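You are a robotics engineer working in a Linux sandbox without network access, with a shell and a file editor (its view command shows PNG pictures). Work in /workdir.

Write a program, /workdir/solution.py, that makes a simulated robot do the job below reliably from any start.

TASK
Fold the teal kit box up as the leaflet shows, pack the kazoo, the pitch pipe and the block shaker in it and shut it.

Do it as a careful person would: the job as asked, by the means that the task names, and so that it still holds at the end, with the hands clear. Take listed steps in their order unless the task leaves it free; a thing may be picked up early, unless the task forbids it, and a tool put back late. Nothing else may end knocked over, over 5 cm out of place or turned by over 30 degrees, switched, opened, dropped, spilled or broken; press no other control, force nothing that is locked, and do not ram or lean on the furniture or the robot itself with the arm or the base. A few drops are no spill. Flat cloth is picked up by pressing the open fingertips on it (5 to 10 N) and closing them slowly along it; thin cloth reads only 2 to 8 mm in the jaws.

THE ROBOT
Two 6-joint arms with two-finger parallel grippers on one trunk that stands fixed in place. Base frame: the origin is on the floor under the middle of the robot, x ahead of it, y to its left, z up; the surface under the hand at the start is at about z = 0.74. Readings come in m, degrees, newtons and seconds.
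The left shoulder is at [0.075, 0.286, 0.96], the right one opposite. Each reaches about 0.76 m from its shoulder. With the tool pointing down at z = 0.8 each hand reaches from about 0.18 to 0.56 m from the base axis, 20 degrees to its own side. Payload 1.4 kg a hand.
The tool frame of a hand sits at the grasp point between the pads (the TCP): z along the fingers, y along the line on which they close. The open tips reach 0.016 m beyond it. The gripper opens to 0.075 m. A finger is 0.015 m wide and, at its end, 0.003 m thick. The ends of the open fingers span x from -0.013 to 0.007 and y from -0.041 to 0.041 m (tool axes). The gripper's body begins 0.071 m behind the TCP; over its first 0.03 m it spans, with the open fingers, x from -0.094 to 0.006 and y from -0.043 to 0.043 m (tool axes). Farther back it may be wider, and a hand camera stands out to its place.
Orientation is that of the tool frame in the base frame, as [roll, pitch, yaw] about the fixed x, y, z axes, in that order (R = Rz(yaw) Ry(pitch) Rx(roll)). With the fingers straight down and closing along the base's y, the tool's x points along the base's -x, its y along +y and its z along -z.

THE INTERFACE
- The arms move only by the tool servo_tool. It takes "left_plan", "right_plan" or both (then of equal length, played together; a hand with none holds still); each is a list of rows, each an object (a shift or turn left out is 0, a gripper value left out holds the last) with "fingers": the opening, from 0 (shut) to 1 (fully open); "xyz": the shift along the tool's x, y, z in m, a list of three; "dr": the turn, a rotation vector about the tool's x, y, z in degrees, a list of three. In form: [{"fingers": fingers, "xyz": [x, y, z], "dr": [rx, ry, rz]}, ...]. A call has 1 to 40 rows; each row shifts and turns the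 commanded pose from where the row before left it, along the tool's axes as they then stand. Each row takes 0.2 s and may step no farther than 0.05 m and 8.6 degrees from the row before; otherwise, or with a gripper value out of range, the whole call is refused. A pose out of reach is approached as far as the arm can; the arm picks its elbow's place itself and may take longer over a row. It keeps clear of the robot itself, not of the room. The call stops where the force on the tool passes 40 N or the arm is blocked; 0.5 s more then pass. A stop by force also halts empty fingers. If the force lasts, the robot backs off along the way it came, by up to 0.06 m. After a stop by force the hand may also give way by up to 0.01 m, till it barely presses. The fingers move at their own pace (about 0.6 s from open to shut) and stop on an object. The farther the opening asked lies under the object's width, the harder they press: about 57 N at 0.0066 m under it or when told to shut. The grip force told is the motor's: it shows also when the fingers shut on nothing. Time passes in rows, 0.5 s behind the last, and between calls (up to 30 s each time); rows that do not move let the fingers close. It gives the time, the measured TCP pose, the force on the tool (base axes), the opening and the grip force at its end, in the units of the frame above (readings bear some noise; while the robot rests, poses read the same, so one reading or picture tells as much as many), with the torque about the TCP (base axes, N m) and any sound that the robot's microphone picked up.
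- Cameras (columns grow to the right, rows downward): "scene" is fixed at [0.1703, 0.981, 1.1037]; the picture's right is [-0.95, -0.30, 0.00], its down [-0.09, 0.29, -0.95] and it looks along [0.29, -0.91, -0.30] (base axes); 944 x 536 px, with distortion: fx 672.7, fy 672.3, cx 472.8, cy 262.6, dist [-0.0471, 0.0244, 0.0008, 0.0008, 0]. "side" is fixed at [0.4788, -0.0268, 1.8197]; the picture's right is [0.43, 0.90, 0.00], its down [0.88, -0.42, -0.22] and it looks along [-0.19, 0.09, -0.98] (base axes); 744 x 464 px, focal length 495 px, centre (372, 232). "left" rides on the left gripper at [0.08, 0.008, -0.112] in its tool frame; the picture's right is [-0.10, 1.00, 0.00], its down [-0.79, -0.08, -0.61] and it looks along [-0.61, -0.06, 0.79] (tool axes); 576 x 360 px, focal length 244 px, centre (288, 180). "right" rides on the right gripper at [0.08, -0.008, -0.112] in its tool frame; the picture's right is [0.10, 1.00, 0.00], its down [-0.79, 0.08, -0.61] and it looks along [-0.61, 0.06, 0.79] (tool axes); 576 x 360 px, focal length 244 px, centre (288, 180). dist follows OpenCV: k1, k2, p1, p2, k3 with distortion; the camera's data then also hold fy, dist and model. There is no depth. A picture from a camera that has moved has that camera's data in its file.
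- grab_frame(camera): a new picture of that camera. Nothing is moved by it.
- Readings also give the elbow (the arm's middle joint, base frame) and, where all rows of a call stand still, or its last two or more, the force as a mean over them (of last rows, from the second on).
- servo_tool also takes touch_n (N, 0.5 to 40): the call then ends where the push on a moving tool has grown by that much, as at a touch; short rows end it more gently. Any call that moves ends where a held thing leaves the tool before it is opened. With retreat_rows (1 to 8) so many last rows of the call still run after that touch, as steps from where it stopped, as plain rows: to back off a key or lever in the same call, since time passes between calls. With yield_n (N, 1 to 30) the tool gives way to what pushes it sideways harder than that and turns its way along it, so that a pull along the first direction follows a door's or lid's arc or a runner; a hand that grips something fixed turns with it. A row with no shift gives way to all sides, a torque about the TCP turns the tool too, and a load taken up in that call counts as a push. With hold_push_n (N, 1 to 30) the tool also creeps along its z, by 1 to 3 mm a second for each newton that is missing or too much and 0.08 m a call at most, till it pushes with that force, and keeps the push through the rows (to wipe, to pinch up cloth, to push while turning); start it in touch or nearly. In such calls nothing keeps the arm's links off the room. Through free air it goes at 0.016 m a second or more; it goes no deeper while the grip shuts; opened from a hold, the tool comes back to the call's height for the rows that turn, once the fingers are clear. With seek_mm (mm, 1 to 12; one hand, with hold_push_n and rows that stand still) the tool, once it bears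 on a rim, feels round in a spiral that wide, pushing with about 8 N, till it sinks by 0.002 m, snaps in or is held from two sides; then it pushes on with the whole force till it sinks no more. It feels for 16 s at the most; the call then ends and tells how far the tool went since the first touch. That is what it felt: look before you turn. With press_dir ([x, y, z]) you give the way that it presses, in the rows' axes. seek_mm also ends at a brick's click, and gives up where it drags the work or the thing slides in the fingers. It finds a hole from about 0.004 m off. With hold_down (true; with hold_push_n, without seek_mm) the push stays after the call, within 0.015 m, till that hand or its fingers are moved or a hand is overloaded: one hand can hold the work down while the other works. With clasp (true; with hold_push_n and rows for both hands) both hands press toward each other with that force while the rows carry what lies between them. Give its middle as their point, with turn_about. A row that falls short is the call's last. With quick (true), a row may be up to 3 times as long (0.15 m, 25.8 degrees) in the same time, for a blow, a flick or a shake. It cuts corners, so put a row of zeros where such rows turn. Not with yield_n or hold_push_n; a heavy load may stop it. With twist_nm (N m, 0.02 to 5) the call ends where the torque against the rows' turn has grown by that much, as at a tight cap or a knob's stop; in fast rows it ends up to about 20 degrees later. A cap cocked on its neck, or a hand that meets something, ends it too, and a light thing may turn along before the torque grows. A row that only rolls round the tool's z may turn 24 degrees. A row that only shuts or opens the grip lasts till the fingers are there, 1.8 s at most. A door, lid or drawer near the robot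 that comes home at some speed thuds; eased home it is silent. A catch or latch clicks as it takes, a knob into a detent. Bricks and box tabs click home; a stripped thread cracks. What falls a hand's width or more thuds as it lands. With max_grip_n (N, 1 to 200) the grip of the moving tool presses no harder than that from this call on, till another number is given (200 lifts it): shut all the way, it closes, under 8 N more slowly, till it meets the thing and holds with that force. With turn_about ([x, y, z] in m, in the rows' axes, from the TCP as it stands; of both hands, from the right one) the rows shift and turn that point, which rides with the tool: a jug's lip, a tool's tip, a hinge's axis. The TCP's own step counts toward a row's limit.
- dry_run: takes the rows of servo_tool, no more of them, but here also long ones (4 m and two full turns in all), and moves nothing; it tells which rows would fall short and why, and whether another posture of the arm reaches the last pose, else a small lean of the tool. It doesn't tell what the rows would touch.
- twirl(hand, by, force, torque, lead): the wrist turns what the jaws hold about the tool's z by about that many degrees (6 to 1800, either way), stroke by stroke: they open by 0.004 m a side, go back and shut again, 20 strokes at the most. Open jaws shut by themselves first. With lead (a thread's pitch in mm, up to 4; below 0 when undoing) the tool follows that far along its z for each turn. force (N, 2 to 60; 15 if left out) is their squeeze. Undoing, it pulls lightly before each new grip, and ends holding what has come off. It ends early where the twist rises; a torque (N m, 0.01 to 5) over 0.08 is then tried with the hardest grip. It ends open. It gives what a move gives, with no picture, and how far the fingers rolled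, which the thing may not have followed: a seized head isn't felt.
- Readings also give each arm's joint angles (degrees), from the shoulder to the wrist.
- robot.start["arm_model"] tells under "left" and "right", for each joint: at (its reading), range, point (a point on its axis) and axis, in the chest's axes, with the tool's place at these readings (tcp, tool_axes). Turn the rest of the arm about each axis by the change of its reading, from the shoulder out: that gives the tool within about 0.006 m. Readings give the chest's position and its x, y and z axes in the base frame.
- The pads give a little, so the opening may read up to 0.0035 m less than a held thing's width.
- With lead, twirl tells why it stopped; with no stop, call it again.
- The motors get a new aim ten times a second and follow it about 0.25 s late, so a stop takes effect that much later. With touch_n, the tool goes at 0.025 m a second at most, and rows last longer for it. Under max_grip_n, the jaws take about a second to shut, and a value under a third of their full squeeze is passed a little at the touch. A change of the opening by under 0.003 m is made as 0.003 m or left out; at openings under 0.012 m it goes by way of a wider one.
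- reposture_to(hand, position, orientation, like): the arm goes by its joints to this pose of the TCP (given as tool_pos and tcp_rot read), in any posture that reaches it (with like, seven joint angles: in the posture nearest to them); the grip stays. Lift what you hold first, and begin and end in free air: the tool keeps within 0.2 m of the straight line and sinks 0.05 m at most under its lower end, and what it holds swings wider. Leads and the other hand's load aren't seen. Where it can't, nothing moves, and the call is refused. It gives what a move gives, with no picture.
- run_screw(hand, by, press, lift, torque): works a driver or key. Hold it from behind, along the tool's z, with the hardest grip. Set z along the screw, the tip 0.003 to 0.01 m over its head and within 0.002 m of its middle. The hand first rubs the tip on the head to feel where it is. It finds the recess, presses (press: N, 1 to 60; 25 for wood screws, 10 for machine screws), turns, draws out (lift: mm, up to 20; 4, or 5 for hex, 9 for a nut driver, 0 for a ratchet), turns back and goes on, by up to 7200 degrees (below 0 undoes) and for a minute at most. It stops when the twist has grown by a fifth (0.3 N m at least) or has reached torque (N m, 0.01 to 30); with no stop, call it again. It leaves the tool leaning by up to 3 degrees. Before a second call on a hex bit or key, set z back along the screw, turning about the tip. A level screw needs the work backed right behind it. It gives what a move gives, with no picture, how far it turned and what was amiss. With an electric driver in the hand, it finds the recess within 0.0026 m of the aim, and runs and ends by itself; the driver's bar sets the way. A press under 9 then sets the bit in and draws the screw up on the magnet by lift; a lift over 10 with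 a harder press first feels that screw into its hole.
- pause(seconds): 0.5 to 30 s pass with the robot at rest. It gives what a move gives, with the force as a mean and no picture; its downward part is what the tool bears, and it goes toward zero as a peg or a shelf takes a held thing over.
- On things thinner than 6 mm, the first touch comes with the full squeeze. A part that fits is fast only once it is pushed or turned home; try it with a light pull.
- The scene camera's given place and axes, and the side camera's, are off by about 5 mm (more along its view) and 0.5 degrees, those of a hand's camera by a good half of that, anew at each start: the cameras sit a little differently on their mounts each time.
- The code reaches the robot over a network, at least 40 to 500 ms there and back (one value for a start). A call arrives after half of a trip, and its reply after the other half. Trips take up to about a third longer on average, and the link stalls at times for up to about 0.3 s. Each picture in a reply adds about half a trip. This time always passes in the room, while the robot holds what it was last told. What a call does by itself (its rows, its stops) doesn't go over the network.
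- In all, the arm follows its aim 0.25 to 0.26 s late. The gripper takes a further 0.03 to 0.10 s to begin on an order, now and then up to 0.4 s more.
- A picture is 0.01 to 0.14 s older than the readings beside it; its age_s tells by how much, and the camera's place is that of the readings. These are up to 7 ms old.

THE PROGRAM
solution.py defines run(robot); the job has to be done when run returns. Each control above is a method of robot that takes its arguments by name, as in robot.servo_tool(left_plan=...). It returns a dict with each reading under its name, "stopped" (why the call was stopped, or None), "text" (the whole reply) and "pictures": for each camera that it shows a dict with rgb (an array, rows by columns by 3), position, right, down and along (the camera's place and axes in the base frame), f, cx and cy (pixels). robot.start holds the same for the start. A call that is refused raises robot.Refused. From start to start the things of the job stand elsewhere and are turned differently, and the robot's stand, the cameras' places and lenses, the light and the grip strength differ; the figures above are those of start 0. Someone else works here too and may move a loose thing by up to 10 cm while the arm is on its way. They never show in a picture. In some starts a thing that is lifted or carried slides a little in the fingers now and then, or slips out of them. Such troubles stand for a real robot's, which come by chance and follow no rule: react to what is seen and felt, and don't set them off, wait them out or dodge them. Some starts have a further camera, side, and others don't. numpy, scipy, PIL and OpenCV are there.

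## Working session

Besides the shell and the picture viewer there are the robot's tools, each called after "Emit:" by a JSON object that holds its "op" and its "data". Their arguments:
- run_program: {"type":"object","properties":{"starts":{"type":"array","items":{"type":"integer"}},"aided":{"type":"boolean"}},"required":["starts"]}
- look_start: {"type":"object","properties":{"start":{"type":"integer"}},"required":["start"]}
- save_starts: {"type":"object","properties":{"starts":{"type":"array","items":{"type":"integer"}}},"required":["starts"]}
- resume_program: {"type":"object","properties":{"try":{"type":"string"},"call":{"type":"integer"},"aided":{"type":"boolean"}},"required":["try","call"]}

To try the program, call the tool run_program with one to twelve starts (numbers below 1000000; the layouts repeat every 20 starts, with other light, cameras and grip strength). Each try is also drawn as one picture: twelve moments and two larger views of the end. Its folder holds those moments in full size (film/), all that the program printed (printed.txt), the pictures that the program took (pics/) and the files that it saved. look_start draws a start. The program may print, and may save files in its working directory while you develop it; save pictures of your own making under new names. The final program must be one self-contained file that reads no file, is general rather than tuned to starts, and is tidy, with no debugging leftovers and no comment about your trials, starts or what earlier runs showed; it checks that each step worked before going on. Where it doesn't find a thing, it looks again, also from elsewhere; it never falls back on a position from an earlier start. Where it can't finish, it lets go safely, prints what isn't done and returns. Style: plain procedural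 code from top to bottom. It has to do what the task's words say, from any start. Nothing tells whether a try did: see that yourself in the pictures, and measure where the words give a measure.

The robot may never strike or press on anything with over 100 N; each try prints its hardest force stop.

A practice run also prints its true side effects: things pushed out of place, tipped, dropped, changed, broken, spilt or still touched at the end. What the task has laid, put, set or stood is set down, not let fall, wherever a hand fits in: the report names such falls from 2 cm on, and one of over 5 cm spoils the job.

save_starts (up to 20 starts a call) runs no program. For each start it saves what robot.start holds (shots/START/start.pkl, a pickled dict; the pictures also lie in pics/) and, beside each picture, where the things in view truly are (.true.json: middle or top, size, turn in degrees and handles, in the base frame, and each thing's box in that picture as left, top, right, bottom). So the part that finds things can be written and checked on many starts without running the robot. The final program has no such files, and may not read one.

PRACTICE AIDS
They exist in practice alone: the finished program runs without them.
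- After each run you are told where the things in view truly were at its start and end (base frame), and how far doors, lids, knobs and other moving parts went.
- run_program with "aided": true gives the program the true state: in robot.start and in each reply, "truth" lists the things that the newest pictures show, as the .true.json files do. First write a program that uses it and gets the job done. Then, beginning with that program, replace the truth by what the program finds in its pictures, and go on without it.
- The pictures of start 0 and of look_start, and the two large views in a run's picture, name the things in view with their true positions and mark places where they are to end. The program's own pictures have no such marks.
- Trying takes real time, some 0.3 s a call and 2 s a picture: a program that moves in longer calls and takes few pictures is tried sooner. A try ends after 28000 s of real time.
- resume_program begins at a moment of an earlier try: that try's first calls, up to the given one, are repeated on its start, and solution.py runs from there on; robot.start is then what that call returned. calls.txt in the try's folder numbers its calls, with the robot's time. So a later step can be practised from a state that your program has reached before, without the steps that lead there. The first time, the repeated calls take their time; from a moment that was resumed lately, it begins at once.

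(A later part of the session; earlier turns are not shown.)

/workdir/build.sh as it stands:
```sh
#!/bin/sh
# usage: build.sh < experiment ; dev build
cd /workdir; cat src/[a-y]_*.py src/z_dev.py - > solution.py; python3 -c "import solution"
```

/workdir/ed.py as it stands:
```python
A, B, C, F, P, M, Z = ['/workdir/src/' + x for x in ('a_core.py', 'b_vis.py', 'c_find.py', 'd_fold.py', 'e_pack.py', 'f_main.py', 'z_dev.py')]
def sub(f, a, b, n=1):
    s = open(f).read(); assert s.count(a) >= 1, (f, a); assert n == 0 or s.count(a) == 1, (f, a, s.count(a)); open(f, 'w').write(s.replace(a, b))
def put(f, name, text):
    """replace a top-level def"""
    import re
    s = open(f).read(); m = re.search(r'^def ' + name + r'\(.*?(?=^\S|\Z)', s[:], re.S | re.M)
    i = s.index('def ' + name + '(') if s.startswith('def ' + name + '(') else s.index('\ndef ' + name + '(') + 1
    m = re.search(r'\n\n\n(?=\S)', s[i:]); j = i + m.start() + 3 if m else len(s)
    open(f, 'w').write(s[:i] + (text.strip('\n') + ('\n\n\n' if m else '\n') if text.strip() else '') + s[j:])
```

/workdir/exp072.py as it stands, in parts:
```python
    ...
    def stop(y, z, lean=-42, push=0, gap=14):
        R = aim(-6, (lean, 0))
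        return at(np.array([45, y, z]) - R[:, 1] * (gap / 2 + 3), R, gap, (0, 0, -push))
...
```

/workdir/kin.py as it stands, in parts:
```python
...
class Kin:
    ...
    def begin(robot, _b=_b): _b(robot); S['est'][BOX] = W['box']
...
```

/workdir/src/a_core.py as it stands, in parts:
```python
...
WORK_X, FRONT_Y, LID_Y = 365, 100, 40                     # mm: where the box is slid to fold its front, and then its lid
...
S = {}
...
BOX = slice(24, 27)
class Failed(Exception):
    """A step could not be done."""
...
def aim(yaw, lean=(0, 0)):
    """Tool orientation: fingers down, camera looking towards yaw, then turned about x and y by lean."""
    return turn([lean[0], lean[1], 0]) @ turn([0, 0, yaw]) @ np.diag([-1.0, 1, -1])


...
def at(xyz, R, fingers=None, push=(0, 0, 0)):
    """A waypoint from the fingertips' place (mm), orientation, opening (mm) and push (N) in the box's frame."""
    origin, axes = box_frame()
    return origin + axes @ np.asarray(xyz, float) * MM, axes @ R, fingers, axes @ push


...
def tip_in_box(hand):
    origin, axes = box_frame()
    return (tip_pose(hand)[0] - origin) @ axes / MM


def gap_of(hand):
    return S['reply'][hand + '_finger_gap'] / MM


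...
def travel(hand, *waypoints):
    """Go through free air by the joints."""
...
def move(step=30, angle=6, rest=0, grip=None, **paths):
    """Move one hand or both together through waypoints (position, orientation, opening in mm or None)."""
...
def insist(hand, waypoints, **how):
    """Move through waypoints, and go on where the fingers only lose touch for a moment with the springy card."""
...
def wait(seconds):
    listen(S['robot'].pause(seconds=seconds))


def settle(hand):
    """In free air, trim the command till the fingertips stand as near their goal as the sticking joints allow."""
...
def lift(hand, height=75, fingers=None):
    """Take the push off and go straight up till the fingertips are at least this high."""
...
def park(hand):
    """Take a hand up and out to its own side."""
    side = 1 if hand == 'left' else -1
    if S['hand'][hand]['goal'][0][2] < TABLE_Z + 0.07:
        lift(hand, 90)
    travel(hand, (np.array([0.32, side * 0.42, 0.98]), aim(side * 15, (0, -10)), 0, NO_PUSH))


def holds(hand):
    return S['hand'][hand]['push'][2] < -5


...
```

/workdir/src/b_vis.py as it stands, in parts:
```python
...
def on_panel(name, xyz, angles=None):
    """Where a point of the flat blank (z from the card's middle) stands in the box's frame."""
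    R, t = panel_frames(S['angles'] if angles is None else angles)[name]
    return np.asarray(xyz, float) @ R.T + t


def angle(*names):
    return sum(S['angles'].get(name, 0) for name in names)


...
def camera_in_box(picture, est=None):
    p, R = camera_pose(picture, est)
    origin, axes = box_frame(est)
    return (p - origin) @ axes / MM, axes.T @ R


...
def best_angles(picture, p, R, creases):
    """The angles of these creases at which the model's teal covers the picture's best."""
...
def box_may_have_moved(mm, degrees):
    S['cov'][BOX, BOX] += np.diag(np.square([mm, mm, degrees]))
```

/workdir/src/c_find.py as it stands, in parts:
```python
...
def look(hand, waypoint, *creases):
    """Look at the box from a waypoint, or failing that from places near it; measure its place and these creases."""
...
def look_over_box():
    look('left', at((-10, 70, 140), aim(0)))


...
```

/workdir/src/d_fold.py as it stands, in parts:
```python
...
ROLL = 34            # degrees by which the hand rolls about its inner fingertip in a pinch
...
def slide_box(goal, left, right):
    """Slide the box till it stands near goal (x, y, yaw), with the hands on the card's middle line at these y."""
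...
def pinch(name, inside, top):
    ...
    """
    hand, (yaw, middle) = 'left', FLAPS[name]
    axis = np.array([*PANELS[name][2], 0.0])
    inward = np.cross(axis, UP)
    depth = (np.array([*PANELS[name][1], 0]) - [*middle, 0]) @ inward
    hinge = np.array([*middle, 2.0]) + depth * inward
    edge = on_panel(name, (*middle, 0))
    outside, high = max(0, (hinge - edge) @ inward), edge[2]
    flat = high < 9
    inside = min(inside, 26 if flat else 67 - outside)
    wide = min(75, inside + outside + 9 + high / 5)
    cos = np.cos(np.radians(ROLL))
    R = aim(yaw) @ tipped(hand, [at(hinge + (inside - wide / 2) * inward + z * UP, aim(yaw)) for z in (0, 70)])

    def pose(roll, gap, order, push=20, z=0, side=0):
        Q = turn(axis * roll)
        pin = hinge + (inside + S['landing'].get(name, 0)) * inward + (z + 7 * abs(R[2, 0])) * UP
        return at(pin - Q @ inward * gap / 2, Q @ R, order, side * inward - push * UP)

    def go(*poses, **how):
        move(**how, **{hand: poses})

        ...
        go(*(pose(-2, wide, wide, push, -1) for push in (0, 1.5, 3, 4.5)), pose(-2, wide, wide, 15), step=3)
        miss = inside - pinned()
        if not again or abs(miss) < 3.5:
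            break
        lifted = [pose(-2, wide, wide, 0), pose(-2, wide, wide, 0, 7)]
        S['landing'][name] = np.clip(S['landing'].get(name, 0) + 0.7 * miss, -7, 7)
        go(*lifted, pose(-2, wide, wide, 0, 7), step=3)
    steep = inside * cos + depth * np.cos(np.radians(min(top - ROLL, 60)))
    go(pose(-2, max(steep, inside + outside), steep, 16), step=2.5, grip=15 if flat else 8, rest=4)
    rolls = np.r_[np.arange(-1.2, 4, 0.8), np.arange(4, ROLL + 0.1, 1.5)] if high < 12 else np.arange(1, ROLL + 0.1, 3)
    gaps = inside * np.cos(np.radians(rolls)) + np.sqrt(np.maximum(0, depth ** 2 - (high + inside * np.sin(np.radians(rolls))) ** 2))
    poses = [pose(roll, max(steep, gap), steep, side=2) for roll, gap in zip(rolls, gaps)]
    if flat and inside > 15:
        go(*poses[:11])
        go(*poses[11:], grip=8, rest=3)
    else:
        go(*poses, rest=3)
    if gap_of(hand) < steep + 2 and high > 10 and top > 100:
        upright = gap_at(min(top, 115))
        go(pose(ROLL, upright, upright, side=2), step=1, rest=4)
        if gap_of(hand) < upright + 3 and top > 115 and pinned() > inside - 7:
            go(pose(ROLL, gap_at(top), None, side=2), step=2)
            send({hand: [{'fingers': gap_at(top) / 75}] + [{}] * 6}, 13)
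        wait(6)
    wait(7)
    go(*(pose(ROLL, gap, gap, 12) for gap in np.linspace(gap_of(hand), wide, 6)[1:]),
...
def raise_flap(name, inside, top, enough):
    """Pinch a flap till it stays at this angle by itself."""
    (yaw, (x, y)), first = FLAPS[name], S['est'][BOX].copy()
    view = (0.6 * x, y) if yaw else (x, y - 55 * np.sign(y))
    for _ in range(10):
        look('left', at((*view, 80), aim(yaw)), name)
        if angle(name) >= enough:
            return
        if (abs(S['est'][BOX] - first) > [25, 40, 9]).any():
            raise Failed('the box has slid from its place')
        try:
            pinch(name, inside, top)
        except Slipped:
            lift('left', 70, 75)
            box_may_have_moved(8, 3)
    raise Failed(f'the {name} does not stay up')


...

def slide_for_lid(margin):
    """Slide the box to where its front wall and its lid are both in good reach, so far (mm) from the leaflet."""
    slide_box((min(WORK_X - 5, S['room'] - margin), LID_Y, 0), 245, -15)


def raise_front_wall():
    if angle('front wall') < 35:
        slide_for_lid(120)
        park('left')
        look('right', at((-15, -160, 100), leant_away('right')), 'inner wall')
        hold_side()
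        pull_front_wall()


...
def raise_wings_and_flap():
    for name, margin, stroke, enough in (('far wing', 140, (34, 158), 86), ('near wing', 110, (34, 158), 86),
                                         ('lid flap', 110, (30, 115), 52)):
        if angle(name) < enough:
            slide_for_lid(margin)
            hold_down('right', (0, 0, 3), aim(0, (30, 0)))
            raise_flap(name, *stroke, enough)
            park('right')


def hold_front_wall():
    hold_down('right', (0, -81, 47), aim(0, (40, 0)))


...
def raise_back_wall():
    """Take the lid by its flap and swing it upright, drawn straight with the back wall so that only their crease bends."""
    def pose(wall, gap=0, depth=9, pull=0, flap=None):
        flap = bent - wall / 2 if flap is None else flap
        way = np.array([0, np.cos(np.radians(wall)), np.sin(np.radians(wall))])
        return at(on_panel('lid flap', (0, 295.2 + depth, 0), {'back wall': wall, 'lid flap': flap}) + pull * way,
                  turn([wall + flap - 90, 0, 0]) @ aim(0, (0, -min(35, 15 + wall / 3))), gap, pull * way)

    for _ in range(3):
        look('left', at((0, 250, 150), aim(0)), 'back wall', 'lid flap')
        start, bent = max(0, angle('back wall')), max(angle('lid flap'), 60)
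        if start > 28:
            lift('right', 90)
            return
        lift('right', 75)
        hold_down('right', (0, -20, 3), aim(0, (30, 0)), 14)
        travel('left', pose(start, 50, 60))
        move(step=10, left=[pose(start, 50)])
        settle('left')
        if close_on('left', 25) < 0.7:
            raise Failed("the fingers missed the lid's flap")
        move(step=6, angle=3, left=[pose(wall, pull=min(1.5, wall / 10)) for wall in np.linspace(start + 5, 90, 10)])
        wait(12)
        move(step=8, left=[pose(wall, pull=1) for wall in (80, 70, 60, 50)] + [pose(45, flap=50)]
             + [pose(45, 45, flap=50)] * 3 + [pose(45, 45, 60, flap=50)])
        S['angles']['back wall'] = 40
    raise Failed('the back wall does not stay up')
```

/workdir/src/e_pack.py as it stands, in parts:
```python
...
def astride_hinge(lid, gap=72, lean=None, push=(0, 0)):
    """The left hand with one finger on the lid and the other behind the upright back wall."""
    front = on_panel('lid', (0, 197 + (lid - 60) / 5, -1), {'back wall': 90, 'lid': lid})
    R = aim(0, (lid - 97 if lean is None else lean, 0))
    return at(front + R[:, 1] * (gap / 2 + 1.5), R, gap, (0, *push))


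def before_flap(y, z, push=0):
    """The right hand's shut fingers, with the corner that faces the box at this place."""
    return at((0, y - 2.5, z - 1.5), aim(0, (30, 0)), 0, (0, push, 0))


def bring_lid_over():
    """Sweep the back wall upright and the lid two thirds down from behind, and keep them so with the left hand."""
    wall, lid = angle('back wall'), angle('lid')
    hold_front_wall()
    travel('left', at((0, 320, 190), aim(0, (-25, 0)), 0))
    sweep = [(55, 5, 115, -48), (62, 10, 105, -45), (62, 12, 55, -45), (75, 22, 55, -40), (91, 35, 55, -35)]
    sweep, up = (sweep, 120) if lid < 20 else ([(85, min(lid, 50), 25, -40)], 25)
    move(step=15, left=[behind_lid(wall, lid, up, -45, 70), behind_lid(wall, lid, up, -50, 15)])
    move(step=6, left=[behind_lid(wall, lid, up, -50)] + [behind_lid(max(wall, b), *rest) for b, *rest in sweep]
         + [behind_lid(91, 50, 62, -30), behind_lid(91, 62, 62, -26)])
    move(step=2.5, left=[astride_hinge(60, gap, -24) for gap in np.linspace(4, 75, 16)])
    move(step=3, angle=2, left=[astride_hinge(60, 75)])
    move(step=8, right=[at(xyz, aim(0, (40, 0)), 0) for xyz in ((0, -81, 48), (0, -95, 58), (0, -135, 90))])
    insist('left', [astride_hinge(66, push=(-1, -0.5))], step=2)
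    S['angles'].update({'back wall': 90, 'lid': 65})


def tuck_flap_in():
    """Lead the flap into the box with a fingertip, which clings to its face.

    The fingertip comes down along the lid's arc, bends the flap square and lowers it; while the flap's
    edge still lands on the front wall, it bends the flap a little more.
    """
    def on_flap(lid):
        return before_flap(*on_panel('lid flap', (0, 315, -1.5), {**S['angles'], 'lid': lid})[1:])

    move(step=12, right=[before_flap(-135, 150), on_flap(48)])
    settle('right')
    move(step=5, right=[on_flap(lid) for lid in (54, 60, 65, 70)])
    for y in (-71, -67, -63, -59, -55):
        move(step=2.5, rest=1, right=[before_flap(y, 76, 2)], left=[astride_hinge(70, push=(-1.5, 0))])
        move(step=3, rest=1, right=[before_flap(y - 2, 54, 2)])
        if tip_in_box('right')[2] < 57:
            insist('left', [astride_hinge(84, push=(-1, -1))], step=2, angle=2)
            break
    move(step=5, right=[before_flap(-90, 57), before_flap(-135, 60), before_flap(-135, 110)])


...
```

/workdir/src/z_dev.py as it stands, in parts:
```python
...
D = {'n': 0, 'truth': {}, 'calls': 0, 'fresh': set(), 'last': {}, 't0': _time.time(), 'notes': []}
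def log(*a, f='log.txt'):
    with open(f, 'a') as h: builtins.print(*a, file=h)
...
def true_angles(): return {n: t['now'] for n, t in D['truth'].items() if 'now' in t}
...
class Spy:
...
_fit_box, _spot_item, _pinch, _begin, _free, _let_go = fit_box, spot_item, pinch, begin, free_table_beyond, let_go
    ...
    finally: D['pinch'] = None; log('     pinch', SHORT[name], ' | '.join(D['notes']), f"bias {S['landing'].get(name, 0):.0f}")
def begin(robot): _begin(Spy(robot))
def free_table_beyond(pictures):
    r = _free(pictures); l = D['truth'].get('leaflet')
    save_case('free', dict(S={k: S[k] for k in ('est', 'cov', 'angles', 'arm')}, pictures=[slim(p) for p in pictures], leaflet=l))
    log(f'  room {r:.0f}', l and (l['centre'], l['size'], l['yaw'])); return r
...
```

```bash
cd /workdir && cat > /tmp/e.py <<'E'
exec(open('/workdir/ed.py').read())
sub(F,"""    flat = high < 9
    inside = min(inside, 26 if flat else 67 - outside)
""","""    flat = high < 16
    inside = min(inside, 29, 71 - depth) if flat else min(inside, 67 - outside)
    squeeze, weight, shove = (21, 24, 6) if flat else (8, 20, 2)   # a fresh crease is stiff
""")
sub(F,"def pose(roll, gap, order, push=20, z=0, side=0):","def pose(roll, gap, order, push=weight, z=0, side=0):")
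sub(F,"""    go(pose(-2, max(steep, inside + outside), steep, 16), step=2.5, grip=15 if flat else 8, rest=4)
    rolls = np.r_[np.arange(-1.2, 4, 0.8), np.arange(4, ROLL + 0.1, 1.5)] if high < 12 else np.arange(1, ROLL + 0.1, 3)
""","""    steep = min(steep, 0.95 * depth) if flat else steep
    go(pose(-2, max(steep, inside + outside), steep, weight - 3), step=2.5, grip=squeeze, rest=4)
    rolls = np.r_[np.arange(-1.2, 10, 0.8), np.arange(10, ROLL + 0.1, 1.5)] if flat else np.arange(1, ROLL + 0.1, 3)
""")
sub(F,"""    poses = [pose(roll, max(steep, gap), steep, side=2) for roll, gap in zip(rolls, gaps)]
    if flat and inside > 15:
        go(*poses[:11])
        go(*poses[11:], grip=8, rest=3)
    else:
        go(*poses, rest=3)
    if gap_of(hand) < steep + 2 and high > 10 and top > 100:""","""    go(*(pose(roll, max(steep, gap), steep, side=shove) for roll, gap in zip(rolls, gaps)), rest=3)
    if gap_of(hand) < steep + 2 and not flat and top > 100:""")
put(F,'slide_for_lid','''
def slide_for_lid(x, margin, yaw):
    """Slide the box to where its front wall and its lid are both in good reach, at least so far (mm) from the leaflet."""
    slide_box((min(x, S['room'] - margin), LID_Y, yaw), 245, -15)
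''')
sub(F,"slide_for_lid(120)","slide_for_lid(360, 120, 0)")
sub(F,"""    for name, margin, stroke, enough in (('far wing', 140, (34, 158), 86), ('near wing', 110, (34, 158), 86),
                                         ('lid flap', 110, (30, 115), 52)):
        if angle(name) < enough:
            slide_for_lid(margin)""","""    for name, place, stroke, enough in (('far wing', (360, 140, 0), (34, 158), 86),
                                        ('near wing', (378, 108, -2), (34, 158), 86),
                                        ('lid flap', (378, 108, -2), (30, 115), 52)):
        if angle(name) < enough:
            slide_for_lid(*place)""")
sub(F,"""        if start > 28:
            lift('right', 90)""","""        if start > 28:
            S['angles']['lid flap'] = 49
            lift('right', 90)""")
sub(F,"""    for _ in range(10):
        look('left', at((*view, 80), aim(yaw)), name)
        if angle(name) >= enough:
            return
""","""    for _ in range(12):
        look('left', at((*view, 80), aim(yaw)), name)
        if angle(name) >= enough:
            return
""")
# shutting
sub(P,"""    hold_front_wall()
    travel('left', at((0, 320, 190), aim(0, (-25, 0)), 0))
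""","""    if wall + lid < 135:
        hold_front_wall()
    travel('left', at((0, 310 + LID_Y - S['est'][BOX][1], 190), aim(0, (-25, 0)), 0))
""")
sub(P,"""    move(step=8, right=[at(xyz, aim(0, (40, 0)), 0) for xyz in ((0, -81, 48), (0, -95, 58), (0, -135, 90))])
""","""    if holds('right'):
        move(step=8, right=[at(xyz, aim(0, (40, 0)), 0) for xyz in ((0, -81, 48), (0, -95, 58), (0, -135, 90))])
""")
sub(P,"S['angles'].update({'back wall': 90, 'lid': 65})","S['angles'].update({'back wall': 90, 'lid': 65, 'lid flap': 49})")
s=open(P).read(); s=s[:s.index('def tuck_flap_in')]+'''def press_lid(z, push):
    """Bring the right hand's fingertips down to this height over the lid's front edge; tell how high they stop."""
    def pose(height, newtons=0):
        return at((0, -73, height), aim(0, (3, 0)), 14, (0, 0, -newtons))

    move(step=8, right=[pose(110)])
    insist('right', [pose(z), pose(z, push)], step=3, rest=1)
    return tip_in_box('right')[2]


def tuck_flap_in(z):
    """Lead the flap into the box with a fingertip, which clings to its face, and press the lid down to this height.

    The fingertip comes down along the lid's arc, bends the flap square and lowers it; while the flap's
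    edge still stands on the front wall, it pushes the flap further in.
    """
    def on_flap(lid):
        return before_flap(*on_panel('lid flap', (0, 315, -1.5), {**S['angles'], 'lid': lid})[1:])

    way_out = [before_flap(-90, 57), before_flap(-125, 60), before_flap(-125, 110)]
    move(step=12, right=[before_flap(-135, 150), on_flap(48)])
    settle('right')
    move(step=5, right=[on_flap(lid) for lid in (54, 60, 65, 70)])
    move(step=2.5, rest=1, right=[before_flap(-66, 76, 2)], left=[astride_hinge(70, push=(-2, 0))])
    for y in (-65, -60, -55):
        move(step=3, rest=1, right=[before_flap(y, 54, 2)])
        insist('left', [astride_hinge(84, push=(-1.5, -1))], step=2, angle=2)
        move(step=5, right=way_out)
        if press_lid(z, 3) < 68:
            wait(8)
            break
        lift('right', 110)
        insist('left', [astride_hinge(76, push=(-2.5, 0))], step=2, angle=2)
        move(step=8, right=way_out[::-1])
    lift('right', 120)
    insist('left', [astride_hinge(84, 75)], step=5)
    lift('left', 130)
    park('left')


def lid_angle():
    """Look at the box from the front, clear of a lid that has sprung up; tell by how many degrees the lid stands open."""
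    wait(5)
    S['angles'].update({'back wall': 88, 'lid': 92, 'lid flap': 88})
    box_may_have_moved(8, 2)
    picture = look('right', at((-20, -130, 130), aim(30, (20, 0))))
    opening = 92 - best_angles(picture, *camera_in_box(picture), ['lid'])['lid']
    S['angles'].update({'back wall': 84, 'lid': 60} if opening < 40 else {'back wall': 45, 'lid': 55})
    return opening


def shut():
    """Shut the lid, and see that it stays shut.

    The lid is pressed flush only once it holds by itself, for that would flatten a flap that has stayed outside.
    """
    for z in (55, 55, 52, 48):
        if not S['loose']:
            park('right')
            box_may_have_moved(6, 1)
            look_over_box()
            park('left')
            look('right', at((0, -110, 110), aim(0, (25, 0))))
            S['loose'] = 'back wall'
        elif lid_angle() < 8:
            press_lid(48, 7)
            wait(10)
            lift('right', 120)
            if lid_angle() < 3:
                park('right')
                return
        bring_lid_over()
        tuck_flap_in(z)
    raise Failed('the lid does not stay shut')
'''
open(P,'w').write(s)
sub(Z,"def begin(robot): _begin(Spy(robot))","""def begin(robot): _begin(Spy(robot))
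_lid_angle = lid_angle
def lid_angle():
    r = _lid_angle(); a = true_angles(); log(f"  {D['calls']} LID open {r:.0f} true {180 - a['lid'] - a['back wall']:.1f} LF{a['lid flap']:.0f}"); return r""")
E
python3 /tmp/e.py
echo 'def exp(robot): go(robot)' | ./build.sh; cat kin.py | head -60
```

```text
# kinematic dry run of the whole job on the 20 layouts with perfect sensing
import pickle, sys, glob, json, traceback, numpy as np
exec(''.join(open(f).read() for f in sorted(glob.glob('/workdir/src/[a-y]*.py'))))
def things(k):
    T = {}
    for f in glob.glob(f'/workdir/shots/{k}/pics/*.true.json'):
        d = json.load(open(f))
        for t in (d if isinstance(d, list) else d['things']): T[t['name']] = t
    return T
W = {}
class Kin:
    class Refused(Exception): pass
    def __init__(s, k): s.start = pickle.load(open(f'/workdir/shots/{k}/start.pkl', 'rb')); s.r = dict(s.start, stopped=None, text='', time=0); s.calls = 0
    def dry_run(s, **k): W['dry'] = W.get('dry', 0) + 1; return {'text': ''}
    def pause(s, seconds): s.r['time'] += seconds; s.calls += 1; return s.r
    def servo_tool(s, max_grip_n=None, **plans):
        s.calls += 1; r = dict(s.r)
        for key, rows in plans.items():
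            h = key[:-5]; p = np.array(r[h + '_tool_pos']); R = Rotation.from_euler('xyz', r[h + '_tcp_rot'], degrees=True).as_matrix()
            for row in rows:
                if np.linalg.norm(row.get('xyz', 0)) > 0.05 or np.linalg.norm(row.get('dr', 0)) > 8.6: raise s.Refused(str(row))
                p = p + R @ row.get('xyz', [0, 0, 0]); R = R @ turn(row.get('dr', [0, 0, 0]))
                if 'fingers' in row: r[h + '_finger_gap'] = row['fingers'] * 0.075
            r[h + '_tool_pos'] = p; r[h + '_tcp_rot'] = Rotation.from_matrix(R).as_euler('xyz', degrees=True); r[h + '_joint angles'] = np.insert(S['hand'][h]['q'], 2, 0)
            W['minr'] = min(W.get('minr', 9), p[0])
        r['time'] += 0.2 * len(rows) + 0.9; s.r = r; return r
FRICTION_LAG = FRICTION_LAG * 0; STIFFNESS = STIFFNESS * 100
def grab(hand): return None
def learn_mount(p): return True
def prepared(p, h=None): return p
def find_box(p): return True
def fit_box(p, creases=()):
    S['est'][BOX] = W['box']; S['angles'].update({c: W['a'].get(c, 0) for c in creases}); return True
def free_table_beyond(p):
    o, A = box_frame(); return (o / MM + RIM @ A.T)[:, 0].max() + W['gap']
def bare_table(p, c, half, step): return np.ones((2 * half // step + 1,) * 2, np.float32)
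def spot_item(name, p, centre, half, step):
    v = S['items'].get(name); v = W['items'][name] if v is None else v
    return v if np.abs(v[:2] - centre).max() < half else None
def after(name, fn):
    f = globals()[name]
    def g(*a): r = f(*a); fn(*a); return r
    globals()[name] = g
def bump(c): W['a'][c] = {0: 30, 30: 76 if c != 'lid flap' else 65}.get(W['a'].get(c, 0), 92)
after('pinch', lambda n, *a: bump(n))
after('sweep_ear', lambda n, p: W['a'].update({n: 92 if W['a'].get(n) else 80}))
after('slide_once', lambda g, s: (W.update(box=g.copy()), W['ev'].append(f'slide{g[:2].round()}')))
after('roll_inner_wall', lambda: S.update(clicks=2))
after('tuck_flap_in', lambda: W['a'].update({'back wall': 88, 'lid': 92}))
after('set_aside', lambda n: W['ev'].append(f"aside {n[:4]}{S['items'][n].round()}"))
after('hover_over', lambda n: W.update(w=ITEMS[n][1]))
def close_on(hand, n):
    if n == 25: W['a']['back wall'] = 40
    g = W['w'] if n == 18 else 2.5; send({hand: [{'fingers': g / 75}]}); return g
_tipped = tipped
def tipped(h, w):
    Q = _tipped(h, w); a = turn_of(Q)[1]
    if abs(a) > 1: W['ev'].append(f'tip{a:.0f}')
    return Q
def print(*a): W['ev'].append(' '.join(map(str, a)))
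```

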